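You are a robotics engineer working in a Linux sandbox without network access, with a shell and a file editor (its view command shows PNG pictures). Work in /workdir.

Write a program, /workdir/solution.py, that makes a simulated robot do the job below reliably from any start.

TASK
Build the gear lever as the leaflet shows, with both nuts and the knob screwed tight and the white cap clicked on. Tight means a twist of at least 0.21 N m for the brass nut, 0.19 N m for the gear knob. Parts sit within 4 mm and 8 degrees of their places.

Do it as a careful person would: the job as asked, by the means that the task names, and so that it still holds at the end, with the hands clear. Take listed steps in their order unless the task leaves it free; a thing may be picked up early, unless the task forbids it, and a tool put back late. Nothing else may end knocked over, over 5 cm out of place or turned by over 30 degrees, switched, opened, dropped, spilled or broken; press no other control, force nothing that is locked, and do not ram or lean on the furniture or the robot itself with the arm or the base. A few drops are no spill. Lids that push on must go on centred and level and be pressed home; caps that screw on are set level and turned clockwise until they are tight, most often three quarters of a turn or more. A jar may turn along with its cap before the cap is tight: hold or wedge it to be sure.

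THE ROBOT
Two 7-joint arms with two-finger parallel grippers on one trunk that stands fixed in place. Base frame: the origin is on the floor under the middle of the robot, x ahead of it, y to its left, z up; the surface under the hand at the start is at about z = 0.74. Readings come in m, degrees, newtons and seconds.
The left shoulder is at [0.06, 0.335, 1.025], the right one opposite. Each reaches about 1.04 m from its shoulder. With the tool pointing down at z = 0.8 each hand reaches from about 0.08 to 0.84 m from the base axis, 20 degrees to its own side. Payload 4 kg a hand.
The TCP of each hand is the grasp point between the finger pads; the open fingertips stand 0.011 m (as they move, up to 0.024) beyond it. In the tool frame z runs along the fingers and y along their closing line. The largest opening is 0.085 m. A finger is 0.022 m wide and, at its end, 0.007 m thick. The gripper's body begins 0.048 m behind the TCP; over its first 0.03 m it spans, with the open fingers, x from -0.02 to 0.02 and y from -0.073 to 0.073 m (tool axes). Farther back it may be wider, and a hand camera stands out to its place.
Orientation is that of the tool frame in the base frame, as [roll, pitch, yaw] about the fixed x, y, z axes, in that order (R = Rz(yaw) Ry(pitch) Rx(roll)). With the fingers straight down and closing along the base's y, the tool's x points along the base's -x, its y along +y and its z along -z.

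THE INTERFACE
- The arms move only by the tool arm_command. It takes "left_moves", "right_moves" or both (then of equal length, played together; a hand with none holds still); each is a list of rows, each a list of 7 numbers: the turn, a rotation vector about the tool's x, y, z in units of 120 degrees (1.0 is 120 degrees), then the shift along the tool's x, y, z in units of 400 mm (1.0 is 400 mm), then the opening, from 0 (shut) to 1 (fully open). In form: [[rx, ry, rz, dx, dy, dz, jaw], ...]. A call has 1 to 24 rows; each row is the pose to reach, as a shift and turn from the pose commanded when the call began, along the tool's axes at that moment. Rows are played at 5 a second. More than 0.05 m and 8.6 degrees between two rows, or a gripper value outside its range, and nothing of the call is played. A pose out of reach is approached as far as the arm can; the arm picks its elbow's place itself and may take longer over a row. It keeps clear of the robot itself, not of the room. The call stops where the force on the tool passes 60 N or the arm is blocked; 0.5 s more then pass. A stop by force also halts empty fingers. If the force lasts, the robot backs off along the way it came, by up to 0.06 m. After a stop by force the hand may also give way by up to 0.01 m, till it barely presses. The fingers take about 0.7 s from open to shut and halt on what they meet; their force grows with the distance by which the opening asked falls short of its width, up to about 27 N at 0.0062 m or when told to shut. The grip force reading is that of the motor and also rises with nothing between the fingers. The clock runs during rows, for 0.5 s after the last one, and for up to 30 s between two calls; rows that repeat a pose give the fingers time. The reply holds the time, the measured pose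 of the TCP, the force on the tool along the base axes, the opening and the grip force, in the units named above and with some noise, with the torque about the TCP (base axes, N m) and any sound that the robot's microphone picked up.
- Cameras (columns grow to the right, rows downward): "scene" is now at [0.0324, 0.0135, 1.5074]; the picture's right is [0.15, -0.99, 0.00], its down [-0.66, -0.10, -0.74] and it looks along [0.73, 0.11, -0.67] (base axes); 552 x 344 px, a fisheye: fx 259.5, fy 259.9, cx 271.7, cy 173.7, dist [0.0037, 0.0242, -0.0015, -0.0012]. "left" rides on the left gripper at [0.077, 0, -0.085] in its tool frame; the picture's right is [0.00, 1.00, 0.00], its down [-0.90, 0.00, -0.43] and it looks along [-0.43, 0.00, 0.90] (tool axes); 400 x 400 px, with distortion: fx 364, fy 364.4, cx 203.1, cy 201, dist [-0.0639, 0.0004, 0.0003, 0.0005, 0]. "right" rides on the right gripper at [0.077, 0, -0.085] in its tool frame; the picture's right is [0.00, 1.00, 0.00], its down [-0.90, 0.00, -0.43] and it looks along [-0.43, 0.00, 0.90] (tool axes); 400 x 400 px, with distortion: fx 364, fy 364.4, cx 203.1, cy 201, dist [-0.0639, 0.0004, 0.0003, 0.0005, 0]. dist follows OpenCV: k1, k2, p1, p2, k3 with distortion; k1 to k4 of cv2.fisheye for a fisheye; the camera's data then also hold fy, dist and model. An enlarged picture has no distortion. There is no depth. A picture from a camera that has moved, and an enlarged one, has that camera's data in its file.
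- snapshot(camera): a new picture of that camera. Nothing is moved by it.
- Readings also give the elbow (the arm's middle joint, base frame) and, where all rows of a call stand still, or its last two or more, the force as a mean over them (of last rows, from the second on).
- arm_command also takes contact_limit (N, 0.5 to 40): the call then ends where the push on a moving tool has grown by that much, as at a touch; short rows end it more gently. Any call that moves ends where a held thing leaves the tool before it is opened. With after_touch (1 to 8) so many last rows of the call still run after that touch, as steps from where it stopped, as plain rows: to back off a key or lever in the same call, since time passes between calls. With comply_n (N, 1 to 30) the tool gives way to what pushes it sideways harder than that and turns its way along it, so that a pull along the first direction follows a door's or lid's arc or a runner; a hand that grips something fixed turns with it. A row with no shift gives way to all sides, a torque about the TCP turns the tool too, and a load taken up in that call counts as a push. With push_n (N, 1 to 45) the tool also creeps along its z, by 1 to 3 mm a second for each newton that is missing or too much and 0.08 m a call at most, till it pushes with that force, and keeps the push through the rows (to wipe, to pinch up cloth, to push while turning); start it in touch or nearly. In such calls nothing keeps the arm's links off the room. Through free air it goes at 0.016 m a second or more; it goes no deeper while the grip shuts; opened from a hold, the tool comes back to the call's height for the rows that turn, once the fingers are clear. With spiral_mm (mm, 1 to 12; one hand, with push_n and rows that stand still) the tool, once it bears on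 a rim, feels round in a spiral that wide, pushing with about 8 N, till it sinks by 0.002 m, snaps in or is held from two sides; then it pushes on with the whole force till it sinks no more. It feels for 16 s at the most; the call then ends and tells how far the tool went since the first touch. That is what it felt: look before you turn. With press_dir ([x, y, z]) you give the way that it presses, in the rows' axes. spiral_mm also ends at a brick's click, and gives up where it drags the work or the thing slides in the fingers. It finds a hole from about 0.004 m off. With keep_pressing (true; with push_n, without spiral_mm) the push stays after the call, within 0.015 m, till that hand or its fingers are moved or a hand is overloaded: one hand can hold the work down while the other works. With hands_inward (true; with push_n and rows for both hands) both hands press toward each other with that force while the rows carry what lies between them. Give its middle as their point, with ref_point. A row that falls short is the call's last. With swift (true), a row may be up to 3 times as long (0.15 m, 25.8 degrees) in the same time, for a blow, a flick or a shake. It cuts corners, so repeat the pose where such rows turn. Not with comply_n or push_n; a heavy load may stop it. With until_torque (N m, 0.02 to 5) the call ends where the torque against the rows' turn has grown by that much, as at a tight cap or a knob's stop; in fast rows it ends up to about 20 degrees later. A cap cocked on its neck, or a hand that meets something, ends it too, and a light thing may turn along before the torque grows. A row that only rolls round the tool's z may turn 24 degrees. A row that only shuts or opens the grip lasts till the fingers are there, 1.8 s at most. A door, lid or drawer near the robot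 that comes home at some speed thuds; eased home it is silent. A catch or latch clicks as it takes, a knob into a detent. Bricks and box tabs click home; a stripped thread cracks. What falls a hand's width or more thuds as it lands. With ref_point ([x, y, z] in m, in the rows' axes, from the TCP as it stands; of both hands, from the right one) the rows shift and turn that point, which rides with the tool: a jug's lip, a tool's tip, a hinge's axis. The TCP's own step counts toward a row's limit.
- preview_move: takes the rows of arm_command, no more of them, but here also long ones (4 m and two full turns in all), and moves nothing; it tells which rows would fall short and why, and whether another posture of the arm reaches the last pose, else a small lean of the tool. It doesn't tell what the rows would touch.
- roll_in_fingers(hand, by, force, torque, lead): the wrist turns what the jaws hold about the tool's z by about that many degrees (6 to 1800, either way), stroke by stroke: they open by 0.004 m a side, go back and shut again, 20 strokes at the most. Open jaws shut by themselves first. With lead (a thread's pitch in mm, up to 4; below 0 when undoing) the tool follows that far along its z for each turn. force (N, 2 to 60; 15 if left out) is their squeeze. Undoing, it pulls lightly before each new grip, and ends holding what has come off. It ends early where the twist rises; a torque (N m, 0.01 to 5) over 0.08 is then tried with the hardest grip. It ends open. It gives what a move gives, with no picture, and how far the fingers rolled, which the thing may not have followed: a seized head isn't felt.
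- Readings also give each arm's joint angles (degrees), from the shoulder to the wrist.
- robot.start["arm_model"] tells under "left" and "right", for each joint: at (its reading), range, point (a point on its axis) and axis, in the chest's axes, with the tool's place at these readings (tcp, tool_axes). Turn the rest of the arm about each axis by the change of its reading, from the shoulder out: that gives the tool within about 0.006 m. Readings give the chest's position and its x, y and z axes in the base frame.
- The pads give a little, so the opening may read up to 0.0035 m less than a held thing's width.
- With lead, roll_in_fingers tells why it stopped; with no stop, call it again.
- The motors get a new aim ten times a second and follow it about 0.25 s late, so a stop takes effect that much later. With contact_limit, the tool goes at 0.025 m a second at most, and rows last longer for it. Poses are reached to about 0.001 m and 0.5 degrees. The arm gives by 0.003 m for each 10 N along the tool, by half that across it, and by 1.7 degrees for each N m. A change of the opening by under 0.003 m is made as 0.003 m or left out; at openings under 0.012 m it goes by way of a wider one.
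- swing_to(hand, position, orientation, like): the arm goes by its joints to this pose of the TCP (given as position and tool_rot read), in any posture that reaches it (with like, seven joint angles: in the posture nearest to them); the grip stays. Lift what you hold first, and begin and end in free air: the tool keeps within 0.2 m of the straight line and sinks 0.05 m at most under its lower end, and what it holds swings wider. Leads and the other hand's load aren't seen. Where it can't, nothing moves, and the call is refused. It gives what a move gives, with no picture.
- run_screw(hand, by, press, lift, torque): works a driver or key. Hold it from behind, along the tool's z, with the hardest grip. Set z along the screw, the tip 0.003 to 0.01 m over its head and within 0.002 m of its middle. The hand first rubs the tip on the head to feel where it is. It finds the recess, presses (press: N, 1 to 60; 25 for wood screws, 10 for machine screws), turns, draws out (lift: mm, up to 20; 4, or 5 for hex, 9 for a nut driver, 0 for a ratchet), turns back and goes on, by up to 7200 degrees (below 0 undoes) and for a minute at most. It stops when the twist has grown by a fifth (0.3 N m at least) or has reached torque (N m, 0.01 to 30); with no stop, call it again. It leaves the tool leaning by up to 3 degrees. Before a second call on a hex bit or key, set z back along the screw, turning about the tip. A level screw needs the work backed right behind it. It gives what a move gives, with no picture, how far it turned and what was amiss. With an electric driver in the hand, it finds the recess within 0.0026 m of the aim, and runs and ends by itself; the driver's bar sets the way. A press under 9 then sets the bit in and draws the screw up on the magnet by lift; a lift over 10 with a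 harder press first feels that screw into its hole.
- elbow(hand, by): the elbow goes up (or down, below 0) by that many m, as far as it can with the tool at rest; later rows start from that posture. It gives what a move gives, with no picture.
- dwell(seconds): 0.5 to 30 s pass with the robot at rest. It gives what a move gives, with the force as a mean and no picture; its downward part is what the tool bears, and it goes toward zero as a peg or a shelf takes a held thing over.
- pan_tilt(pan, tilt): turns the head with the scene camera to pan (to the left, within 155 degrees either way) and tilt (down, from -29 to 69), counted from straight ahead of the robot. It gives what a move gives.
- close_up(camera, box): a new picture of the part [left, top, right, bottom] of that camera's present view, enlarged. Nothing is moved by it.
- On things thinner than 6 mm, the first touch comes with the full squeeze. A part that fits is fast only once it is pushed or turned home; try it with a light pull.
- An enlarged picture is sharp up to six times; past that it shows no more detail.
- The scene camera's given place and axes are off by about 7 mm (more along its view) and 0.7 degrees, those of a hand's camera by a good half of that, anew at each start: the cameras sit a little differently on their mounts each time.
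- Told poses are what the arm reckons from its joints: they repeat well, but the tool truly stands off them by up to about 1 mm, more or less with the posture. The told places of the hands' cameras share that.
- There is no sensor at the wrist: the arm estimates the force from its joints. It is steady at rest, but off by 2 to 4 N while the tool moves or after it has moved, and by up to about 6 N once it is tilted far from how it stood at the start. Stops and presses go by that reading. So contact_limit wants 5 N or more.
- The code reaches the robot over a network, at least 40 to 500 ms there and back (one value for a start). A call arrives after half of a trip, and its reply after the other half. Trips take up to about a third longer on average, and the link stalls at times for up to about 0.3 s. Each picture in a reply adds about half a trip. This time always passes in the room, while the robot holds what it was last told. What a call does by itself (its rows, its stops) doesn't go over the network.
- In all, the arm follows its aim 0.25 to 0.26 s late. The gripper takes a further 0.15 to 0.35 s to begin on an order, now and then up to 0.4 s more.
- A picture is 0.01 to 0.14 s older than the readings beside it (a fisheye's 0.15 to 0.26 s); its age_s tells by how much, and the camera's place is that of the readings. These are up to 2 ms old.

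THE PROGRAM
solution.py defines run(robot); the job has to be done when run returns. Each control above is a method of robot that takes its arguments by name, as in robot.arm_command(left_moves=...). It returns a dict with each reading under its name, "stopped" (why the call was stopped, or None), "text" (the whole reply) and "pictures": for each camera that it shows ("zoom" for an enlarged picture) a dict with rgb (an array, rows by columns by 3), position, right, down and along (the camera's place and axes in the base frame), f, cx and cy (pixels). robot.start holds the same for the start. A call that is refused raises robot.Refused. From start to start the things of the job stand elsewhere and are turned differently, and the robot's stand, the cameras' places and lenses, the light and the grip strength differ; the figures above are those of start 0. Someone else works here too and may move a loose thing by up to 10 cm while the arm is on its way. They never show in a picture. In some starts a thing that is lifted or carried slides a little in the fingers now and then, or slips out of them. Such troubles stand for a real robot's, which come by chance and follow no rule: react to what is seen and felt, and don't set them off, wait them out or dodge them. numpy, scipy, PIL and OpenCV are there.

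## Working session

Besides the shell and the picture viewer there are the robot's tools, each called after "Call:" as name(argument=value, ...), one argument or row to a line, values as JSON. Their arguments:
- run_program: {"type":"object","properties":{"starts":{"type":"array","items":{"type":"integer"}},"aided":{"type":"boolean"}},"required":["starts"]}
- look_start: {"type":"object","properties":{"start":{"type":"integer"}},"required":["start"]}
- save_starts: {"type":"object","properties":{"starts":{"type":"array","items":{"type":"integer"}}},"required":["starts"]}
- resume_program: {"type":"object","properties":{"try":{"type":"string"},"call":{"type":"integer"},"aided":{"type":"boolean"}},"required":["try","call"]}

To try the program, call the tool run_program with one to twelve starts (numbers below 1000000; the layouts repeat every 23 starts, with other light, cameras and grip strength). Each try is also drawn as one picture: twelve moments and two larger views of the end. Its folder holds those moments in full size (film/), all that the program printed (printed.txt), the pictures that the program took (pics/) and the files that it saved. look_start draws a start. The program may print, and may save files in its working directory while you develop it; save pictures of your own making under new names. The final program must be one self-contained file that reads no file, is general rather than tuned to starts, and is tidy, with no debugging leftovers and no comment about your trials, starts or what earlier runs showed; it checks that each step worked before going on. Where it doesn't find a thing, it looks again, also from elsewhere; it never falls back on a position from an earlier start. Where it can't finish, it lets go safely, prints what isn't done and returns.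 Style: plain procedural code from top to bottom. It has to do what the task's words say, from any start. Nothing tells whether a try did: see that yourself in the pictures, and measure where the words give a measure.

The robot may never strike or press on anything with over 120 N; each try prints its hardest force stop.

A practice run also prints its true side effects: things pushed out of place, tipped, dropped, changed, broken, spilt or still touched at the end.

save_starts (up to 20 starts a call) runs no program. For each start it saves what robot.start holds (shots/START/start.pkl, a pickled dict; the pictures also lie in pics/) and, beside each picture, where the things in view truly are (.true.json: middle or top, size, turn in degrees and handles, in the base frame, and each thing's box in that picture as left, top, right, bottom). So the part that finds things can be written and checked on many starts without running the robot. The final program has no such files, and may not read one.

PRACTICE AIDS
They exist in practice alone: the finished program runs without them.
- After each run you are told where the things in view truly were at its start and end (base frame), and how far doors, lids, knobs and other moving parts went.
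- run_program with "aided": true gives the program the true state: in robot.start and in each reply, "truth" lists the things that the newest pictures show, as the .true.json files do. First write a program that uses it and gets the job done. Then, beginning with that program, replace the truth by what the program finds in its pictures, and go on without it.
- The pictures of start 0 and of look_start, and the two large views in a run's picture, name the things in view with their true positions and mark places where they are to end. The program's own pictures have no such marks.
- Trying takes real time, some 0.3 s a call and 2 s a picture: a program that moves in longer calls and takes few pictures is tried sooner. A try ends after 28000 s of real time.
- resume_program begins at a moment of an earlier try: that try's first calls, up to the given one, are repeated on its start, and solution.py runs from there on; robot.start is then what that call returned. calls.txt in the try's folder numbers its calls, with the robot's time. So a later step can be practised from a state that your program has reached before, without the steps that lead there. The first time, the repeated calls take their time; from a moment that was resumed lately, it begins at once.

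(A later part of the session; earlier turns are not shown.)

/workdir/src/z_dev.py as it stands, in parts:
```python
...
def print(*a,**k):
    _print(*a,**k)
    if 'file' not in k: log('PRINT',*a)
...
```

Call:
run_program(
  starts=[68,70,74,75,53,54,55,56,57,58],
)

```text
start 68: the program ran to its end; ended at 2651 s after 1445 calls; force stops 0; side effects: none; picture: runs/031_start68/film.png
truly, at the start (base frame, m): lever housing middle [0.752, -0.059, 0.792], turned -142.0 degrees; gear lever middle [0.746, 0.256, 0.763], turned -140.0 degrees; cream ball seat middle [0.695, 0.339, 0.759], turned -139.0 degrees; blue ball seat middle [0.63, 0.23, 0.759], turned -81.0 degrees; rubber cushion middle [0.757, 0.148, 0.754], turned -17.0 degrees; cover plate middle [0.655, 0.1, 0.755], turned 180.0 degrees; cover spacer middle [0.776, 0.311, 0.768], turned -36.0 degrees; cover spacer middle [0.68, 0.204, 0.768], turned -89.0 degrees; lever boot middle [0.775, -0.37, 0.766], turned -150.0 degrees; reverse collar middle [0.741, -0.286, 0.758], turned -51.0 degrees; collar spring middle [0.652, -0.317, 0.759], turned 176.0 degrees; brass nut middle [0.654, -0.203, 0.757], turned -34.0 degrees; brass nut middle [0.663, -0.266, 0.757], turned -86.0 degrees; gear knob middle [0.822, -0.266, 0.77], turned 8.0 degrees; gate cap middle [0.681, -0.365, 0.755], turned -121.0 degrees; second yellow parts board middle [0.708, -0.305, 0.751], turned -90.0 degrees
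truly, at the end (base frame, m): lever housing middle [0.751, -0.055, 0.792], turned -140.0 degrees; gear lever middle [0.751, -0.055, 0.832], turned -142.0 degrees; cream ball seat middle [0.751, -0.055, 0.787], turned -99.0 degrees; blue ball seat middle [0.751, -0.055, 0.804], turned -46.0 degrees; rubber cushion middle [0.752, -0.055, 0.817], turned 1.0 degrees; cover plate middle [0.751, -0.056, 0.83], turned -140.0 degrees; cover spacer middle [0.71, -0.09, 0.803], turned -34.0 degrees; cover spacer middle [0.793, -0.021, 0.803], turned 171.0 degrees; lever boot middle [0.752, -0.055, 0.844], turned -121.0 degrees; brass nut middle [0.71, -0.09, 0.835], turned -49.0 degrees; brass nut middle [0.793, -0.02, 0.835], turned 51.0 degrees; gear knob middle [0.751, -0.055, 0.915], turned 40.0 degrees; gate cap middle [0.751, -0.055, 0.935], turned 159.0 degrees; second yellow parts board middle [0.708, -0.305, 0.751], turned -90.0 degrees; blue work t-shirt middle [0.754, 0.557, 0.788], its own corners (two of the hem, then the upper outer ends) [[0.77, 0.581, 0.811], [0.664, 0.531, 0.745], [0.74, 0.574, 0.745], [0.818, 0.439, 0.745]], the middle of its top edge [0.769, 0.511, 0.75], 13% lying open; wash basket middle [0.748, 0.55, 0.76], turned -90.0 degrees
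Trouble: the fingers missed the nut.
The gear lever is built.

start 70: the program ran to its end; ended at 1753 s after 940 calls; force stops 0; side effects: none; picture: runs/031_start70/film.png
truly, at the start (base frame, m): lever housing middle [0.691, -0.127, 0.792], turned -31.0 degrees; gear lever middle [0.698, 0.217, 0.761], turned 125.0 degrees; cream ball seat middle [0.575, 0.017, 0.756], turned 20.0 degrees; blue ball seat middle [0.577, 0.146, 0.759], turned -101.0 degrees; rubber cushion middle [0.591, 0.22, 0.754], turned -101.0 degrees; cover plate middle [0.777, 0.159, 0.756], turned 97.0 degrees; cover spacer middle [0.623, 0.086, 0.768], turned 151.0 degrees; cover spacer middle [0.71, 0.021, 0.768], turned -102.0 degrees; lever boot middle [0.705, -0.335, 0.766], turned -102.0 degrees; reverse collar middle [0.634, -0.408, 0.758], turned 154.0 degrees; collar spring middle [0.731, -0.275, 0.759], turned -155.0 degrees; brass nut middle [0.57, -0.4, 0.757], turned -140.0 degrees; brass nut middle [0.765, -0.338, 0.757], turned -27.0 degrees; gear knob middle [0.854, -0.471, 0.76], turned 3.0 degrees; gate cap middle [0.699, -0.444, 0.755], turned -100.0 degrees; first yellow parts board middle [0.645, 0.133, 0.755], turned -101.0 degrees
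truly, at the end (base frame, m): lever housing middle [0.691, -0.127, 0.792], turned -31.0 degrees; gear lever middle [0.691, -0.127, 0.832], turned -33.0 degrees; cream ball seat middle [0.691, -0.127, 0.787], turned 52.0 degrees; blue ball seat middle [0.691, -0.127, 0.804], turned -119.0 degrees; rubber cushion middle [0.69, -0.127, 0.817], turned -115.0 degrees; cover plate middle [0.691, -0.126, 0.83], turned -31.0 degrees; cover spacer middle [0.737, -0.155, 0.803], turned 128.0 degrees; cover spacer middle [0.645, -0.098, 0.803], turned -112.0 degrees; lever boot middle [0.691, -0.127, 0.844], turned -76.0 degrees; reverse collar middle [0.691, -0.126, 0.868], turned -116.0 degrees; brass nut middle [0.645, -0.099, 0.835], turned -21.0 degrees; gear knob middle [0.691, -0.127, 0.915], turned 47.0 degrees; gate cap middle [0.691, -0.127, 0.935], turned -142.0 degrees; blue work t-shirt middle [0.704, 0.457, 0.788], its own corners (two of the hem, then the upper outer ends) [[0.72, 0.481, 0.811], [0.614, 0.431, 0.745], [0.69, 0.474, 0.745], [0.768, 0.34, 0.745]], the middle of its top edge [0.719, 0.412, 0.75], 13% lying open; second yellow parts board middle [0.662, -0.388, 0.751], turned -94.0 degrees; wash basket middle [0.698, 0.45, 0.76], turned -90.0 degrees
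Trouble: the fingers missed the plate.
Trouble: the fingers missed the plate.
The gear lever is built.

start 74: the program ran to its end; ended at 2200 s after 1210 calls; force stops 0; side effects: none; picture: runs/031_start74/film.png
truly, at the start (base frame, m): lever housing middle [0.634, 0.072, 0.792], turned -24.0 degrees; gear lever middle [0.719, 0.414, 0.826], turned -93.0 degrees; cream ball seat middle [0.566, 0.267, 0.759], turned -93.0 degrees; blue ball seat middle [0.638, 0.442, 0.759], turned -75.0 degrees; rubber cushion middle [0.574, 0.416, 0.754], turned -93.0 degrees; cover plate middle [0.708, 0.297, 0.766], turned -93.0 degrees; cover spacer middle [0.601, 0.36, 0.768], turned 49.0 degrees; cover spacer middle [0.645, 0.377, 0.768], turned -77.0 degrees; lever boot middle [0.64, -0.159, 0.766], turned -134.0 degrees; reverse collar middle [0.706, -0.212, 0.758], turned -7.0 degrees; collar spring middle [0.577, -0.137, 0.759], turned 163.0 degrees; brass nut middle [0.763, -0.169, 0.757], turned -153.0 degrees; brass nut middle [0.597, -0.086, 0.757], turned 61.0 degrees; gear knob middle [0.744, -0.104, 0.77], turned 42.0 degrees; gate cap middle [0.769, -0.249, 0.753], turned -82.0 degrees; second yellow parts board middle [0.652, -0.195, 0.751], turned -94.0 degrees
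truly, at the end (base frame, m): lever housing middle [0.634, 0.072, 0.792], turned -24.0 degrees; gear lever middle [0.634, 0.072, 0.832], turned -26.0 degrees; cream ball seat middle [0.634, 0.072, 0.787], turned -111.0 degrees; blue ball seat middle [0.634, 0.072, 0.804], turned -133.0 degrees; rubber cushion middle [0.634, 0.072, 0.817], turned -103.0 degrees; cover plate middle [0.634, 0.072, 0.83], turned 156.0 degrees; cover spacer middle [0.684, 0.05, 0.803], turned 102.0 degrees; cover spacer middle [0.585, 0.094, 0.803], turned -89.0 degrees; lever boot middle [0.635, 0.072, 0.844], turned -28.0 degrees; reverse collar middle [0.635, 0.071, 0.868], turned 38.0 degrees; brass nut middle [0.683, 0.05, 0.835], turned -162.0 degrees; brass nut middle [0.585, 0.094, 0.835], turned 56.0 degrees; gear knob middle [0.634, 0.071, 0.915], turned 119.0 degrees; gate cap middle [0.635, 0.071, 0.934], turned 66.0 degrees; first yellow parts board middle [0.64, 0.338, 0.755], turned -93.0 degrees; folded work t-shirt middle [0.687, -0.494, 0.769], turned -89.0 degrees
Trouble: the left hand was stopped: stopped in row 6 (left hand): the held thing left the tool; the commanded pose is now the measured one.
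The gear lever is built.

start 75: the program ran to its end; ended at 1704 s after 891 calls; force stops 0; side effects: none; picture: runs/031_start75/film.png
truly, at the start (base frame, m): lever housing middle [0.599, 0.049, 0.792], turned -12.0 degrees; gear lever middle [0.535, 0.375, 0.761], turned -114.0 degrees; cream ball seat middle [0.543, 0.207, 0.759], turned -90.0 degrees; blue ball seat middle [0.543, 0.282, 0.759], turned -90.0 degrees; rubber cushion middle [0.617, 0.166, 0.754], turned -76.0 degrees; cover plate middle [0.719, 0.292, 0.763], turned 78.0 degrees; cover spacer middle [0.595, 0.252, 0.768], turned 179.0 degrees; cover spacer middle [0.621, 0.372, 0.768], turned -92.0 degrees; lever boot middle [0.69, -0.135, 0.766], turned 42.0 degrees; reverse collar middle [0.598, -0.142, 0.758], turned 81.0 degrees; collar spring middle [0.712, -0.327, 0.759], turned -125.0 degrees; brass nut middle [0.537, -0.174, 0.757], turned -89.0 degrees; brass nut middle [0.561, -0.303, 0.757], turned -119.0 degrees; gear knob middle [0.68, -0.266, 0.77], turned 35.0 degrees; gate cap middle [0.621, -0.332, 0.755], turned -89.0 degrees; second yellow parts board middle [0.614, -0.252, 0.751], turned -89.0 degrees
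truly, at the end (base frame, m): lever housing middle [0.599, 0.049, 0.792], turned -12.0 degrees; gear lever middle [0.6, 0.049, 0.832], turned -14.0 degrees; cream ball seat middle [0.599, 0.049, 0.787], turned -113.0 degrees; blue ball seat middle [0.599, 0.049, 0.804], turned -119.0 degrees; rubber cushion middle [0.599, 0.049, 0.817], turned -74.0 degrees; cover plate middle [0.6, 0.049, 0.83], turned -11.0 degrees; cover spacer middle [0.546, 0.06, 0.803], turned 174.0 degrees; cover spacer middle [0.652, 0.038, 0.803], turned -155.0 degrees; lever boot middle [0.6, 0.049, 0.844], turned 39.0 degrees; reverse collar middle [0.6, 0.049, 0.868], turned 8.0 degrees; brass nut middle [0.546, 0.06, 0.835], turned -75.0 degrees; brass nut middle [0.652, 0.038, 0.835], turned -22.0 degrees; gear knob middle [0.6, 0.049, 0.915], turned -48.0 degrees; gate cap middle [0.6, 0.049, 0.934], turned -104.0 degrees; blue work t-shirt middle [0.654, 0.607, 0.788], its own corners (two of the hem, then the upper outer ends) [[0.67, 0.631, 0.811], [0.564, 0.581, 0.745], [0.64, 0.624, 0.745], [0.718, 0.489, 0.745]], the middle of its top edge [0.669, 0.561, 0.75], 13% lying open; folded work t-shirt middle [0.637, -0.544, 0.769], turned -89.0 degrees
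The gear lever is built.

start 53: the program ran to its end; ended at 1757 s after 961 calls; force stops 0; side effects: none; picture: runs/031_start53/film.png
truly, at the start (base frame, m): lever housing middle [0.602, -0.124, 0.792], turned 103.0 degrees; gear lever middle [0.757, 0.282, 0.752], turned 31.0 degrees; cream ball seat middle [0.534, 0.061, 0.759], turned -92.0 degrees; blue ball seat middle [0.611, 0.229, 0.759], turned -16.0 degrees; rubber cushion middle [0.514, 0.233, 0.754], turned -77.0 degrees; cover plate middle [0.675, 0.094, 0.766], turned -92.0 degrees; cover spacer middle [0.622, 0.032, 0.768], turned -150.0 degrees; cover spacer middle [0.62, 0.094, 0.768], turned -144.0 degrees; lever boot middle [0.583, -0.29, 0.766], turned 85.0 degrees; reverse collar middle [0.581, -0.433, 0.758], turned -87.0 degrees; collar spring middle [0.691, -0.436, 0.759], turned -175.0 degrees; brass nut middle [0.704, -0.288, 0.757], turned -126.0 degrees; brass nut middle [0.54, -0.35, 0.757], turned 101.0 degrees; gear knob middle [0.686, -0.365, 0.77], turned -90.0 degrees; gate cap middle [0.643, -0.464, 0.755], turned -57.0 degrees; first yellow parts board middle [0.606, 0.134, 0.755], turned -92.0 degrees
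truly, at the end (base frame, m): lever housing middle [0.602, -0.124, 0.792], turned 103.0 degrees; cream ball seat middle [0.602, -0.124, 0.787], turned -68.0 degrees; blue ball seat middle [0.602, -0.125, 0.804], turned 3.0 degrees; rubber cushion middle [0.603, -0.124, 0.817], turned -112.0 degrees; cover plate middle [0.602, -0.124, 0.83], turned -77.0 degrees; cover spacer middle [0.591, -0.072, 0.803], turned 164.0 degrees; cover spacer middle [0.614, -0.177, 0.803], turned -144.0 degrees; lever boot middle [0.603, -0.124, 0.844], turned 22.0 degrees; reverse collar middle [0.603, -0.124, 0.868], turned -33.0 degrees; brass nut middle [0.591, -0.072, 0.835], turned -111.0 degrees; brass nut middle [0.614, -0.177, 0.835], turned 122.0 degrees; gear knob middle [0.603, -0.124, 0.915], turned -57.0 degrees; gate cap middle [0.603, -0.124, 0.934], turned -5.0 degrees; blue work t-shirt middle [0.653, 0.459, 0.788], its own corners (two of the hem, then the upper outer ends) [[0.67, 0.483, 0.81], [0.564, 0.432, 0.745], [0.64, 0.475, 0.745], [0.718, 0.341, 0.745]], the middle of its top edge [0.669, 0.413, 0.75], 13% lying open; second yellow parts board middle [0.608, -0.405, 0.751], turned -90.0 degrees; wash basket middle [0.648, 0.452, 0.76], turned -90.0 degrees
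Trouble: the left hand was stopped: stopped in row 4 (left hand): the held thing left the tool; the commanded pose is now the measured one.
The gear lever is built.

start 54: the program ran to its end; ended at 2273 s after 1164 calls; force stops 0; side effects: none; picture: runs/031_start54/film.png
truly, at the start (base frame, m): lever housing middle [0.644, 0.043, 0.792], turned -17.0 degrees; gear lever middle [0.697, 0.275, 0.764], turned 172.0 degrees; cream ball seat middle [0.573, 0.207, 0.759], turned -94.0 degrees; blue ball seat middle [0.578, 0.282, 0.759], turned -94.0 degrees; rubber cushion middle [0.664, 0.33, 0.754], turned 93.0 degrees; cover plate middle [0.708, 0.174, 0.762], turned 179.0 degrees; cover spacer middle [0.621, 0.328, 0.768], turned 81.0 degrees; cover spacer middle [0.637, 0.425, 0.748], turned 177.0 degrees; lever boot middle [0.616, -0.235, 0.766], turned -167.0 degrees; reverse collar middle [0.736, -0.15, 0.758], turned 89.0 degrees; collar spring middle [0.583, -0.33, 0.759], turned -90.0 degrees; brass nut middle [0.678, -0.125, 0.752], turned 93.0 degrees; brass nut middle [0.657, -0.332, 0.757], turned 176.0 degrees; gear knob middle [0.696, -0.258, 0.77], turned -45.0 degrees; gate cap middle [0.758, -0.328, 0.755], turned -92.0 degrees; second yellow parts board middle [0.658, -0.255, 0.751], turned -90.0 degrees
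truly, at the end (base frame, m): lever housing middle [0.643, 0.044, 0.792], turned -19.0 degrees; gear lever middle [0.643, 0.045, 0.832], turned -21.0 degrees; cream ball seat middle [0.643, 0.044, 0.787], turned -140.0 degrees; blue ball seat middle [0.643, 0.045, 0.804], turned -113.0 degrees; rubber cushion middle [0.642, 0.045, 0.817], turned 70.0 degrees; cover plate middle [0.643, 0.044, 0.83], turned 161.0 degrees; cover spacer middle [0.694, 0.028, 0.803], turned 13.0 degrees; cover spacer middle [0.592, 0.062, 0.803], turned 64.0 degrees; lever boot middle [0.643, 0.045, 0.844], turned 165.0 degrees; reverse collar middle [0.643, 0.045, 0.868], turned 128.0 degrees; brass nut middle [0.591, 0.062, 0.835], turned 7.0 degrees; gear knob middle [0.643, 0.045, 0.915], turned -24.0 degrees; gate cap middle [0.643, 0.045, 0.935], turned -30.0 degrees; blue work t-shirt middle [0.704, 0.607, 0.788], its own corners (two of the hem, then the upper outer ends) [[0.72, 0.631, 0.811], [0.614, 0.581, 0.745], [0.69, 0.624, 0.745], [0.768, 0.49, 0.745]], the middle of its top edge [0.719, 0.562, 0.75], 13% lying open; second yellow parts board middle [0.658, -0.255, 0.751], turned -90.0 degrees; folded work t-shirt middle [0.687, -0.544, 0.769], turned -89.0 degrees
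The gear lever is built.

start 55: the program ran to its end; ended at 1614 s after 921 calls; force stops 0; side effects: none; picture: runs/031_start55/film.png
truly, at the start (base frame, m): lever housing middle [0.641, -0.086, 0.792], turned -90.0 degrees; gear lever middle [0.679, 0.096, 0.756], turned -7.0 degrees; cream ball seat middle [0.588, 0.12, 0.759], turned -90.0 degrees; blue ball seat middle [0.588, 0.195, 0.759], turned -90.0 degrees; rubber cushion middle [0.644, 0.255, 0.754], turned -91.0 degrees; cover plate middle [0.727, 0.122, 0.766], turned -89.0 degrees; cover spacer middle [0.802, 0.084, 0.748], turned 91.0 degrees; cover spacer middle [0.615, 0.048, 0.748], turned -179.0 degrees; lever boot middle [0.639, -0.222, 0.763], turned -160.0 degrees; reverse collar middle [0.766, -0.411, 0.758], turned -170.0 degrees; collar spring middle [0.566, -0.394, 0.759], turned 143.0 degrees; brass nut middle [0.582, -0.312, 0.757], turned -31.0 degrees; brass nut middle [0.634, -0.373, 0.757], turned -78.0 degrees; gear knob middle [0.75, -0.261, 0.77], turned 102.0 degrees; gate cap middle [0.694, -0.407, 0.755], turned -153.0 degrees; second yellow parts board middle [0.658, -0.355, 0.751], turned -90.0 degrees
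truly, at the end (base frame, m): lever housing middle [0.641, -0.086, 0.792], turned -91.0 degrees; gear lever middle [0.642, -0.086, 0.832], turned -91.0 degrees; cream ball seat middle [0.641, -0.086, 0.787], turned -98.0 degrees; blue ball seat middle [0.641, -0.086, 0.804], turned 177.0 degrees; rubber cushion middle [0.642, -0.086, 0.817], turned -49.0 degrees; cover plate middle [0.642, -0.086, 0.83], turned -90.0 degrees; cover spacer middle [0.641, -0.141, 0.803], turned 103.0 degrees; cover spacer middle [0.642, -0.032, 0.803], turned 119.0 degrees; lever boot middle [0.642, -0.086, 0.844], turned 174.0 degrees; reverse collar middle [0.642, -0.086, 0.868], turned -139.0 degrees; brass nut middle [0.642, -0.032, 0.835], turned -11.0 degrees; brass nut middle [0.641, -0.14, 0.835], turned -55.0 degrees; gear knob middle [0.642, -0.086, 0.915], turned 122.0 degrees; gate cap middle [0.643, -0.087, 0.935], turned -66.0 degrees; blue work t-shirt middle [0.704, 0.507, 0.788], its own corners (two of the hem, then the upper outer ends) [[0.72, 0.531, 0.811], [0.614, 0.481, 0.745], [0.69, 0.524, 0.745], [0.768, 0.389, 0.745]], the middle of its top edge [0.719, 0.461, 0.75], 13% lying open; second yellow parts board middle [0.658, -0.355, 0.751], turned -90.0 degrees
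The gear lever is built.

start 56: the program ran to its end; ended at 1714 s after 1047 calls; force stops 0; side effects: none; picture: runs/031_start56/film.png
truly, at the start (base frame, m): lever housing middle [0.609, -0.025, 0.792], turned -168.0 degrees; gear lever middle [0.606, 0.21, 0.762], turned 29.0 degrees; cream ball seat middle [0.536, 0.164, 0.759], turned -90.0 degrees; blue ball seat middle [0.727, 0.325, 0.756], turned -95.0 degrees; rubber cushion middle [0.538, 0.287, 0.754], turned 10.0 degrees; cover plate middle [0.676, 0.202, 0.766], turned -90.0 degrees; cover spacer middle [0.624, 0.257, 0.768], turned 59.0 degrees; cover spacer middle [0.732, 0.175, 0.758], turned -104.0 degrees; lever boot middle [0.619, -0.197, 0.766], turned -88.0 degrees; reverse collar middle [0.555, -0.178, 0.758], turned -76.0 degrees; collar spring middle [0.671, -0.211, 0.759], turned 102.0 degrees; brass nut middle [0.611, -0.337, 0.757], turned -57.0 degrees; brass nut middle [0.525, -0.298, 0.757], turned -28.0 degrees; gear knob middle [0.801, -0.199, 0.76], turned 112.0 degrees; gate cap middle [0.698, -0.303, 0.755], turned -28.0 degrees; first yellow parts board middle [0.606, 0.24, 0.755], turned -90.0 degrees
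truly, at the end (base frame, m): lever housing middle [0.609, -0.025, 0.792], turned -168.0 degrees; gear lever middle [0.609, -0.025, 0.832], turned 10.0 degrees; cream ball seat middle [0.609, -0.025, 0.787], turned -126.0 degrees; blue ball seat middle [0.608, -0.025, 0.804], turned -84.0 degrees; rubber cushion middle [0.609, -0.025, 0.817], turned -36.0 degrees; cover plate middle [0.609, -0.025, 0.83], turned -168.0 degrees; cover spacer middle [0.661, -0.013, 0.803], turned -25.0 degrees; cover spacer middle [0.556, -0.036, 0.803], turned -138.0 degrees; lever boot middle [0.609, -0.024, 0.844], turned -18.0 degrees; reverse collar middle [0.609, -0.024, 0.868], turned -32.0 degrees; brass nut middle [0.661, -0.013, 0.835], turned -14.0 degrees; brass nut middle [0.556, -0.036, 0.835], turned 27.0 degrees; gear knob middle [0.609, -0.024, 0.915], turned -88.0 degrees; gate cap middle [0.609, -0.024, 0.934], turned 12.0 degrees; blue work t-shirt middle [0.654, 0.557, 0.788], its own corners (two of the hem, then the upper outer ends) [[0.67, 0.581, 0.811], [0.564, 0.531, 0.745], [0.64, 0.574, 0.745], [0.718, 0.44, 0.745]], the middle of its top edge [0.669, 0.512, 0.75], 13% lying open; second yellow parts board middle [0.616, -0.272, 0.751], turned -88.0 degrees
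Trouble: the cap is no longer where it was.
The gear lever is built.

start 57: the program ran to its end; ended at 1899 s after 1013 calls; force stops 0; side effects: none; picture: runs/031_start57/film.png
truly, at the start (base frame, m): lever housing middle [0.606, 0.023, 0.792], turned -12.0 degrees; gear lever middle [0.588, 0.399, 0.762], turned 92.0 degrees; cream ball seat middle [0.535, 0.177, 0.755], turned 156.0 degrees; blue ball seat middle [0.523, 0.308, 0.759], turned -92.0 degrees; rubber cushion middle [0.701, 0.321, 0.754], turned 46.0 degrees; cover plate middle [0.694, 0.192, 0.761], turned -49.0 degrees; cover spacer middle [0.587, 0.263, 0.768], turned -61.0 degrees; cover spacer middle [0.634, 0.356, 0.768], turned 147.0 degrees; lever boot middle [0.677, -0.123, 0.763], turned -79.0 degrees; reverse collar middle [0.615, -0.208, 0.758], turned 47.0 degrees; collar spring middle [0.698, -0.335, 0.759], turned -102.0 degrees; brass nut middle [0.536, -0.221, 0.757], turned 162.0 degrees; brass nut middle [0.673, -0.267, 0.757], turned 1.0 degrees; gear knob middle [0.795, -0.249, 0.76], turned 12.0 degrees; gate cap middle [0.613, -0.335, 0.755], turned -90.0 degrees; second yellow parts board middle [0.608, -0.255, 0.751], turned -90.0 degrees
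truly, at the end (base frame, m): lever housing middle [0.605, 0.023, 0.792], turned -12.0 degrees; gear lever middle [0.605, 0.023, 0.832], turned -14.0 degrees; cream ball seat middle [0.605, 0.023, 0.787], turned -169.0 degrees; blue ball seat middle [0.605, 0.023, 0.804], turned -108.0 degrees; rubber cushion middle [0.605, 0.023, 0.817], turned 13.0 degrees; cover plate middle [0.605, 0.023, 0.83], turned 168.0 degrees; cover spacer middle [0.658, 0.012, 0.803], turned -154.0 degrees; cover spacer middle [0.553, 0.034, 0.803], turned 114.0 degrees; lever boot middle [0.606, 0.023, 0.844], turned 9.0 degrees; reverse collar middle [0.606, 0.023, 0.868], turned 125.0 degrees; brass nut middle [0.553, 0.035, 0.835], turned 17.0 degrees; gear knob middle [0.605, 0.023, 0.915], turned 14.0 degrees; gate cap middle [0.605, 0.024, 0.934], turned 5.0 degrees; blue work t-shirt middle [0.654, 0.607, 0.788], its own corners (two of the hem, then the upper outer ends) [[0.67, 0.631, 0.811], [0.564, 0.581, 0.745], [0.64, 0.624, 0.745], [0.718, 0.489, 0.745]], the middle of its top edge [0.669, 0.561, 0.75], 13% lying open; first yellow parts board middle [0.594, 0.304, 0.755], turned -92.0 degrees; folded work t-shirt middle [0.637, -0.544, 0.769], turned -89.0 degrees
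Trouble: the left hand fell short of its aim.
Trouble: the left hand was stopped: stopped in row 10 (left hand): the held thing left the tool; the commanded pose is now the measured one.
The gear lever is built.

start 58: the program ran to its end; ended at 2376 s after 1171 calls; force stops 0; side effects: none; picture: runs/031_start58/film.png
truly, at the start (base frame, m): lever housing middle [0.577, -0.122, 0.792], turned 24.0 degrees; gear lever middle [0.637, 0.211, 0.761], turned 144.0 degrees; cream ball seat middle [0.541, 0.055, 0.759], turned -90.0 degrees; blue ball seat middle [0.541, 0.13, 0.759], turned -90.0 degrees; rubber cushion middle [0.579, 0.189, 0.754], turned 175.0 degrees; cover plate middle [0.694, 0.052, 0.766], turned -135.0 degrees; cover spacer middle [0.547, 0.276, 0.748], turned -180.0 degrees; cover spacer middle [0.72, 0.186, 0.768], turned -67.0 degrees; lever boot middle [0.592, -0.28, 0.766], turned 78.0 degrees; reverse collar middle [0.621, -0.379, 0.758], turned -142.0 degrees; collar spring middle [0.685, -0.426, 0.759], turned -56.0 degrees; brass nut middle [0.565, -0.363, 0.757], turned -177.0 degrees; brass nut middle [0.672, -0.301, 0.757], turned 45.0 degrees; gear knob middle [0.686, -0.356, 0.77], turned -90.0 degrees; gate cap middle [0.573, -0.455, 0.755], turned -115.0 degrees; first yellow parts board middle [0.611, 0.131, 0.755], turned -90.0 degrees
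truly, at the end (base frame, m): lever housing middle [0.577, -0.121, 0.792], turned 23.0 degrees; gear lever middle [0.577, -0.121, 0.832], turned 21.0 degrees; cream ball seat middle [0.577, -0.121, 0.787], turned -104.0 degrees; blue ball seat middle [0.577, -0.121, 0.804], turned -111.0 degrees; rubber cushion middle [0.577, -0.121, 0.817], turned -179.0 degrees; cover plate middle [0.577, -0.121, 0.83], turned -157.0 degrees; cover spacer middle [0.627, -0.1, 0.803], turned 151.0 degrees; cover spacer middle [0.527, -0.143, 0.803], turned -180.0 degrees; lever boot middle [0.577, -0.121, 0.844], turned 89.0 degrees; reverse collar middle [0.577, -0.12, 0.868], turned -92.0 degrees; brass nut middle [0.527, -0.142, 0.835], turned 99.0 degrees; gear knob middle [0.576, -0.12, 0.915], turned -53.0 degrees; gate cap middle [0.576, -0.121, 0.935], turned -64.0 degrees; blue work t-shirt middle [0.654, 0.457, 0.788], its own corners (two of the hem, then the upper outer ends) [[0.67, 0.481, 0.81], [0.564, 0.431, 0.745], [0.64, 0.474, 0.745], [0.718, 0.34, 0.745]], the middle of its top edge [0.669, 0.412, 0.75], 13% lying open; second yellow parts board middle [0.608, -0.396, 0.751], turned -90.0 degrees; wash basket middle [0.648, 0.45, 0.76], turned -90.0 degrees
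Trouble: the fingers missed the spring.
The gear lever is built.
```

```bash
cd /workdir; cmp solution.py bak/c11/solution.py && echo same; ls runs | tail -12; python3 -c "import ast;ast.parse(open('solution.py').read());print('ok')"; ls runs/031_start70
```

```text
same
030_start51
030_start52
031_start53
031_start54
031_start55
031_start56
031_start57
031_start58
031_start68
031_start70
031_start74
031_start75
ok
calls.txt
film
film.png
pics
printed.txt
solution.py
```

View /workdir/runs/031_start70/film.png

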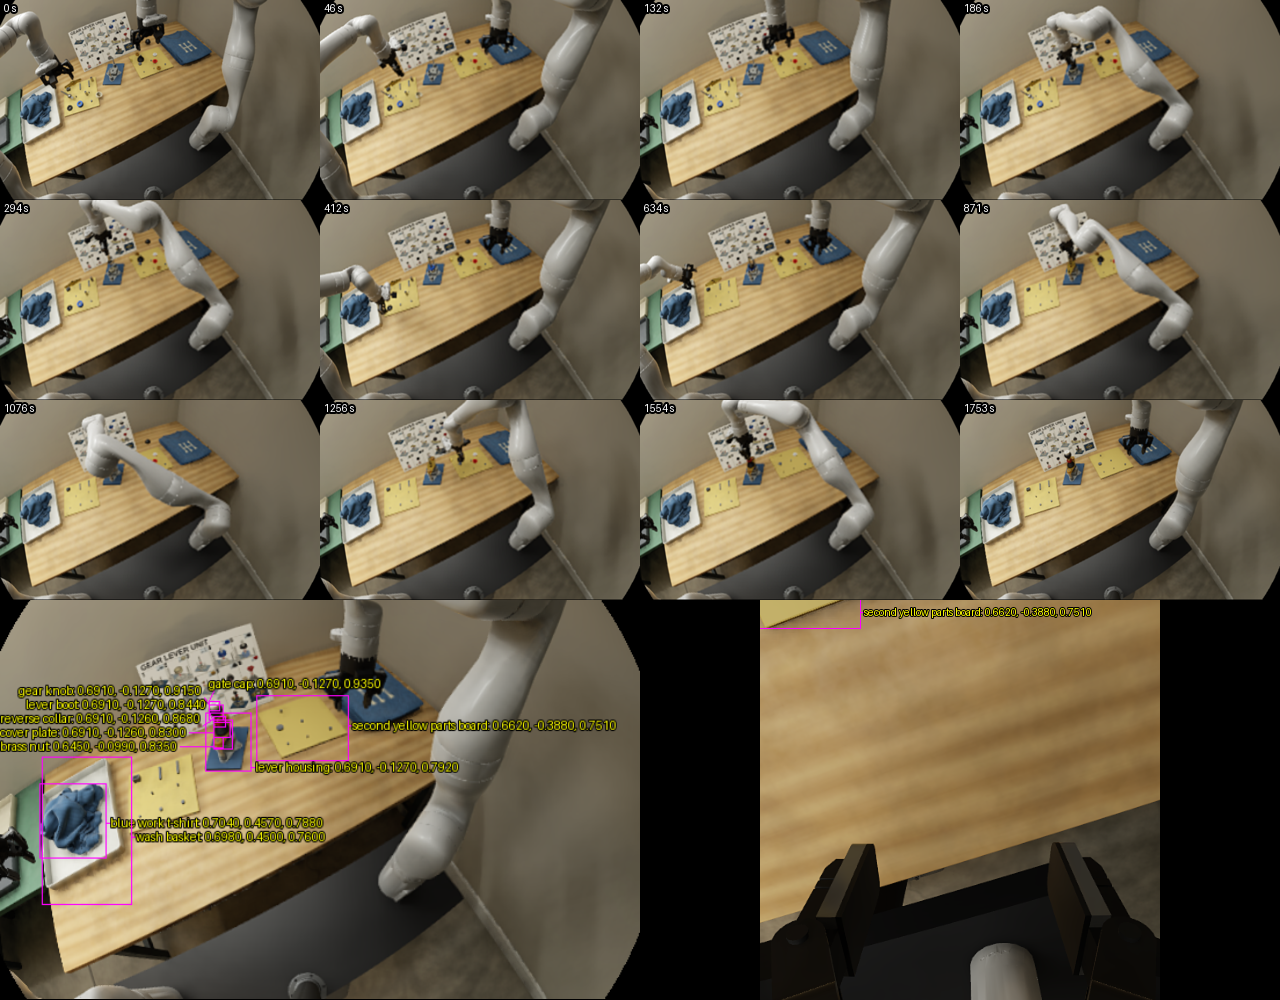

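```bash
cd /workdir; for s in 70 54 57 58 68; do echo "=== $s"; cat runs/031_start$s/printed.txt | cut -c1-220 | tail -40; ls runs/031_start$s/pics/*.png | tail -6; done
```

```text
=== 70
Trouble: the fingers missed the plate.
Trouble: the fingers missed the plate.
The gear lever is built.
runs/031_start70/pics/974_zoom.png
runs/031_start70/pics/976_zoom.png
runs/031_start70/pics/977_zoom.png
runs/031_start70/pics/978_zoom.png
runs/031_start70/pics/988_zoom.png
runs/031_start70/pics/990_zoom.png
=== 54
The gear lever is built.
runs/031_start54/pics/977_zoom.png
runs/031_start54/pics/980_zoom.png
runs/031_start54/pics/988_zoom.png
runs/031_start54/pics/990_zoom.png
runs/031_start54/pics/991_zoom.png
runs/031_start54/pics/992_zoom.png
=== 57
Trouble: the left hand fell short of its aim.
Trouble: the left hand was stopped: stopped in row 10 (left hand): the held thing left the tool; the commanded pose is now the measured one.
The gear lever is built.
runs/031_start57/pics/944_zoom.png
runs/031_start57/pics/947_zoom.png
runs/031_start57/pics/948_zoom.png
runs/031_start57/pics/949_zoom.png
runs/031_start57/pics/959_zoom.png
runs/031_start57/pics/963_zoom.png
=== 58
Trouble: the fingers missed the spring.
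The gear lever is built.
runs/031_start58/pics/983_zoom.png
runs/031_start58/pics/987_zoom.png
runs/031_start58/pics/989_zoom.png
runs/031_start58/pics/994_zoom.png
runs/031_start58/pics/996_zoom.png
runs/031_start58/pics/999_zoom.png
=== 68
Trouble: the fingers missed the nut.
The gear lever is built.
runs/031_start68/pics/718_zoom.png
runs/031_start68/pics/727_zoom.png
runs/031_start68/pics/729_zoom.png
runs/031_start68/pics/730_zoom.png
runs/031_start68/pics/740_zoom.png
runs/031_start68/pics/742_zoom.png
```

```bash
cd /workdir; grep -n "torque" solution.py | cut -c1-200; wc -l solution.py; grep -n "open(\|truth\|pickle\|imwrite\|\.save(" solution.py | head
```

```text
1977:    The wrist springs back from a stop by torque, so the last strokes are plain ones, on which the fingers slip.
1986:    tight = wring_till(work, [True] * 2, 1080 // sweep, until_torque=min(TIGHT[step.name], S['strength'] * BANDS[step.name][2] / 3))
2067 solution.py
```

```bash
cd /workdir; sed -n 1925,2067p solution.py; for s in 70 54 57 58 68; do echo "== $s"; ls runs/031_start$s/pics/*.png | sed 's#.*/##' | sort -n | tail -14 | tr '\n' ' '; echo; done
```

```text
def fingers_round(step):
    """Choices for go_to_work that turn a part. A slanted grip turns it less far, and may sit off the pads' middle to gain room."""
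    choices = [(cost, grip, (45, 60, 90, 120, 180)) for cost, grip in grips(step.name) if slant_of(grip) < 2]
    choices += [(cost + 1000 * abs(aside), grip, (30, 45, 60, 90)) for aside in (0.0, -0.005, 0.005)
                for cost, grip in grips(step.name, aside) if slant_of(grip) > 2]
    return [(cost + 270 / sweep, grip, sweep) for cost, grip, sweeps in choices for sweep in sweeps]


def push_down(step):
    """Runs the fingertips down both sides of a part's guide, and works the part down if it is caught on the way."""
    opening = {'plate': 0.02, 'spacer': 0.012}.get(step.name, 0.015)
    hand, _, goal = go_to_work(step, fingertips_on(step, opening), opening, step.clear - 0.005)
    start = tool(hand)
    goal = shift(0, 0, max(0.002, intrusion(padded(relief(), 1), [goal], gripper_points(opening))[0])) @ goal
    if feel(hand, goal, 8) > 0.002:
        command(hand, [row(hand)] * 2, push_n=8, spiral_mm=2, press_dir=downward(hand))
        feel(hand, placed(goal, np.r_[tool(hand)[:2, 3], min(goal[2, 3], tool(hand)[2, 3])]), 8)
    glide(hand, start, 0.02)
    jaws(hand, 0.06)


def stroke(hand, start, axis_point, sweep):
    """Rows that turn the tool from a pose clockwise round a vertical axis, or back."""
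    upright = lean(-start[:3, 2]) < 2
    turns = np.linspace(0, sweep, int(abs(sweep)) // (24 if upright else 8) + 2)[1:]
    return [row(hand, turn('z', degrees) if upright else inverse(start) @ round_axis(start, axis_point, degrees)) for degrees in turns]


def wring(hand, name, start, axis_point, sweep, **options):
    """One stroke on a screwed part: grips, turns, opens and turns back. Gives whether the turn was stopped with the part in the fingers."""
    stopped = command(hand, [row(hand, opening=SQUEEZE[name])] + stroke(hand, start, axis_point, sweep), **options)
    stopped = bool(stopped) and holds(hand, name)
    jaws(hand, BANDS[name][2] + 0.009)
    gone = (45 - heading(tool(hand) @ inverse(start))) % 360 - 45
    command(hand, stroke(hand, tool(hand), axis_point, -gone))
    if np.linalg.norm((tool(hand) - start)[:3, 3]) > 0.0012 or np.linalg.norm(turn_vector(inverse(start) @ tool(hand))) > 4:
        settle(hand, start)
    return stopped


def wring_till(work, ending, most, **options):
    """Makes strokes till the last few were stopped, or not, as ending lists it; gives whether it came to that."""
    stops = []
    while stops[-len(ending):] != ending and len(stops) < most:
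        stops.append(wring(*work, **options))
    return stops[-len(ending):] == ending


def tighten(step):
    """Runs a part down its thread, and goes on till the twist says twice running that it is tight.

    The wrist springs back from a stop by torque, so the last strokes are plain ones, on which the fingers slip.
    Each of these takes the part a little farther, so a weak grip makes more of them on the slim nuts."""
    hand, sweep, start = go_to_work(step, fingers_round(step), BANDS[step.name][2] + 0.009, step.put_on)
    if feel(hand, start) > 0.003:
        rise(hand, 0.04)
        raise RuntimeError(f'the fingers do not get round the {step.name}')
    work = hand, step.name, start, place_of(step, 0)[:3, 3], sweep
    for _ in range(THREAD // sweep):
        wring(*work)
    tight = wring_till(work, [True] * 2, 1080 // sweep, until_torque=min(TIGHT[step.name], S['strength'] * BANDS[step.name][2] / 3))
    wring_till(work, [False] * 4, 12)
    for _ in range(16 if step.name == 'nut' and S['strength'] < 26 else 450 // sweep - 4):
        wring(*work)
    rise(hand, 0.05)
    check(hand, step, step.seated)
    if not tight and S['troubles'] < 3:
        raise RuntimeError(f'the {step.name} does not get tight')
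    if not tight:
        print(f'The {step.name} is down on its seat, but was not felt to be tight.')


def click(step):
    """Presses the cap home with the shut fingertips, and harder unless it has been heard to snap."""
    hand, _, goal = go_to_work(step, fingertips_on(step, 0.0), 0.0, step.put_on + 0.006)
    feel(hand, shift(0, 0, -0.003) @ goal)
    for force in (32, 42):
        command(hand, [row(hand)] * 8, push_n=force, press_dir=downward(hand))
        if S['snapped']:
            break
    rise(hand, 0.05)
    jaws(hand, 0.06)
    check(hand, step, step.seated)


# ---------------------------------------------------------------- the job

def persist(action, *arguments):
    """Does something, and begins it anew where it goes wrong."""
    S.update(failed=[], astray=False, snapped=False)
    for attempt in range(10):
        S['troubles'] = attempt
        try:
            return action(*arguments)
        except RuntimeError as trouble:
            print(f'Trouble: {trouble}.')
        for hand, (name, _) in list(S['held'].items()):
            jaws(hand, 0.0)
            if not holds(hand, name):
                let_go(hand)
                S['astray'] = True
    raise LookupError('it went wrong again and again')


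def build_in(step):
    if step not in S['built']:
        fit_part(step)
    if step.name in TIGHT:
        tighten(step)
    if step.name == 'cap':
        click(step)


def begin(robot):
    S.clear()
    SHAPES.update(make_shapes())
    SHAPES['bare housing'] = SHAPES['housing']
    S.update(robot=robot, now=robot.start, fixtures={}, parts=[], built={}, held={}, gains={},
             opening={hand: FULL_OPENING for hand in SIDE}, mount={hand: np.zeros(6) for hand in SIDE})


def clear_hands():
    for hand in SIDE:
        with suppress(RuntimeError):
            if hand in S['held']:
                set_down(hand, tool(hand) @ S['held'][hand][1])
        with suppress(RuntimeError):
            park(hand)


def run(robot):
    begin(robot)
    steps = list(STEPS)
    try:
        persist(get_bearings)
        while steps:
            persist(build_in, steps[0])
            steps.pop(0)
        print('The gear lever is built.')
    except LookupError as reason:
        print(f'Given up, as {reason}. Not done: ' + ', '.join(step.name for step in steps) + '.')
    clear_hands()
== 70
887_zoom.png 892_zoom.png 955_zoom.png 958_zoom.png 961_zoom.png 964_zoom.png 966_zoom.png 974_zoom.png 976_zoom.png 977_zoom.png 978_zoom.png 988_zoom.png 990_zoom.png 1000_zoom.png 
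== 54
1099_zoom.png 1104_zoom.png 1183_zoom.png 1187_zoom.png 1189_zoom.png 1191_zoom.png 1194_zoom.png 1202_zoom.png 1204_zoom.png 1205_zoom.png 1206_zoom.png 1215_zoom.png 1219_zoom.png 1229_zoom.png 
== 57
959_zoom.png 963_zoom.png 1030_zoom.png 1034_zoom.png 1037_zoom.png 1041_zoom.png 1043_zoom.png 1051_zoom.png 1053_zoom.png 1054_zoom.png 1055_zoom.png 1064_zoom.png 1067_zoom.png 1076_zoom.png 
== 58
1115_zoom.png 1117_zoom.png 1191_zoom.png 1194_zoom.png 1197_zoom.png 1200_zoom.png 1204_zoom.png 1212_zoom.png 1214_zoom.png 1215_zoom.png 1216_zoom.png 1225_zoom.png 1228_zoom.png 1238_zoom.png 
== 68
1284_zoom.png 1286_zoom.png 1469_zoom.png 1471_zoom.png 1473_zoom.png 1476_zoom.png 1480_zoom.png 1488_zoom.png 1490_zoom.png 1491_zoom.png 1492_zoom.png 1499_zoom.png 1501_zoom.png 1511_zoom.png 
```

```bash
cd /workdir; python3 - <<'E'
import glob,os,cv2,numpy as np
rows=[]
for s in (70,54,57,58,68):
    f=sorted(glob.glob(f'runs/031_start{s}/pics/*.png'),key=lambda p:int(os.path.basename(p).split('_')[0]))
    sel=[f[-1],f[-2],f[-4],f[-5],f[-7]]
    r=[]
    for p in sel:
        im=cv2.resize(cv2.imread(p),(300,300),interpolation=cv2.INTER_AREA)
        cv2.putText(im,f'{s} {os.path.basename(p)[:4]}',(4,16),0,0.5,(0,255,0),1)
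        r.append(im)
    rows.append(np.hstack(r))
cv2.imwrite('/tmp/end_check.png',np.vstack(rows))
E
```

```text
(no output)
```

View /tmp/end_check.png

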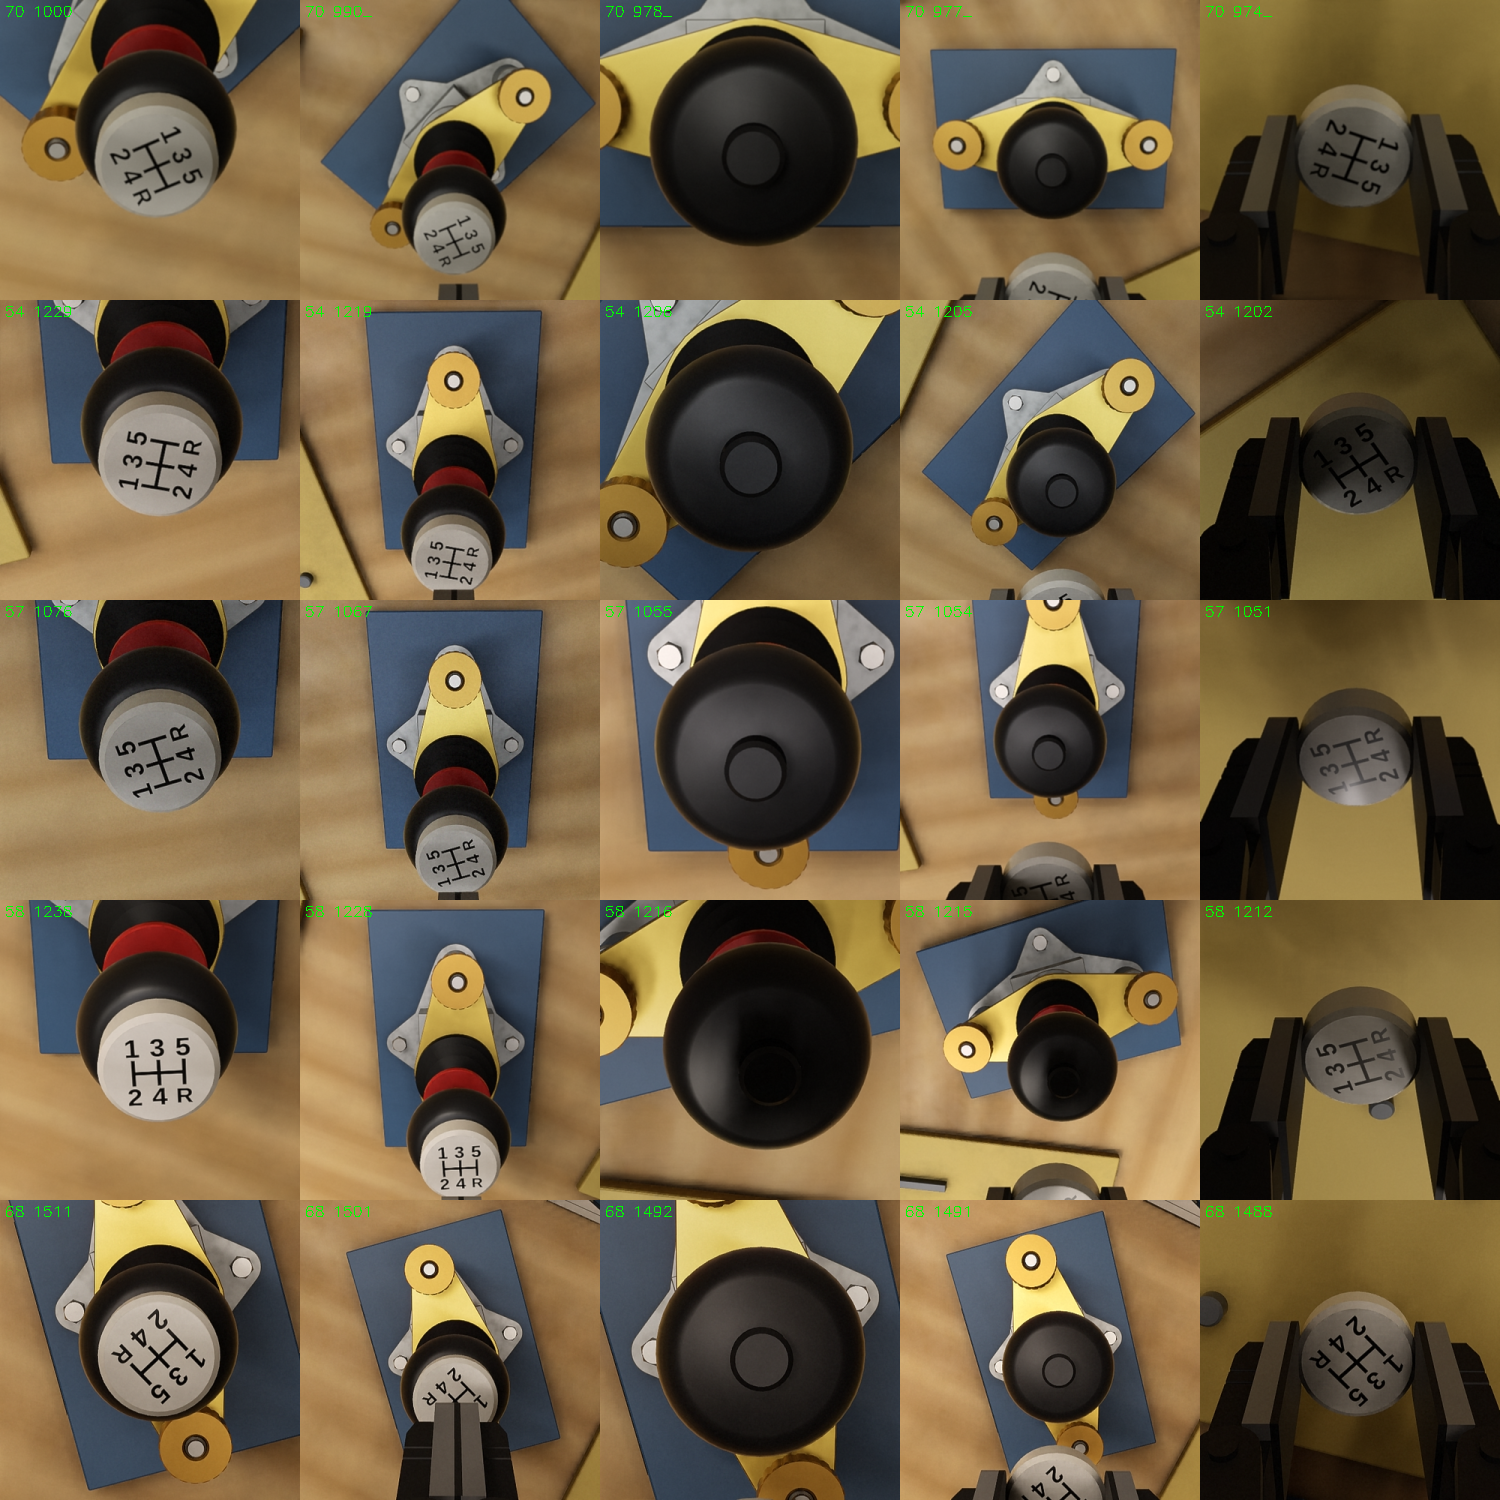

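```bash
cd /workdir; ls runs/031_start68/film; python3 - <<'E'
import glob,os,cv2,numpy as np
f=sorted(glob.glob('runs/031_start68/pics/*.png'),key=lambda p:int(os.path.basename(p).split('_')[0]))
sel=f[-32:-12]
r=[]
for p in sel:
    im=cv2.resize(cv2.imread(p),(280,280),interpolation=cv2.INTER_AREA)
    cv2.putText(im,os.path.basename(p)[:4],(4,16),0,0.5,(0,255,0),1)
    r.append(im)
cv2.imwrite('/tmp/end_check68.png',np.vstack([np.hstack(r[i:i+5]) for i in range(0,20,5)]))
E
```

```text
00_0s.png
01_62s.png
02_153s.png
03_255s.png
04_390s.png
05_603s.png
06_931s.png
07_1179s.png
08_1453s.png
09_1787s.png
10_2228s.png
11_2651s.png
```

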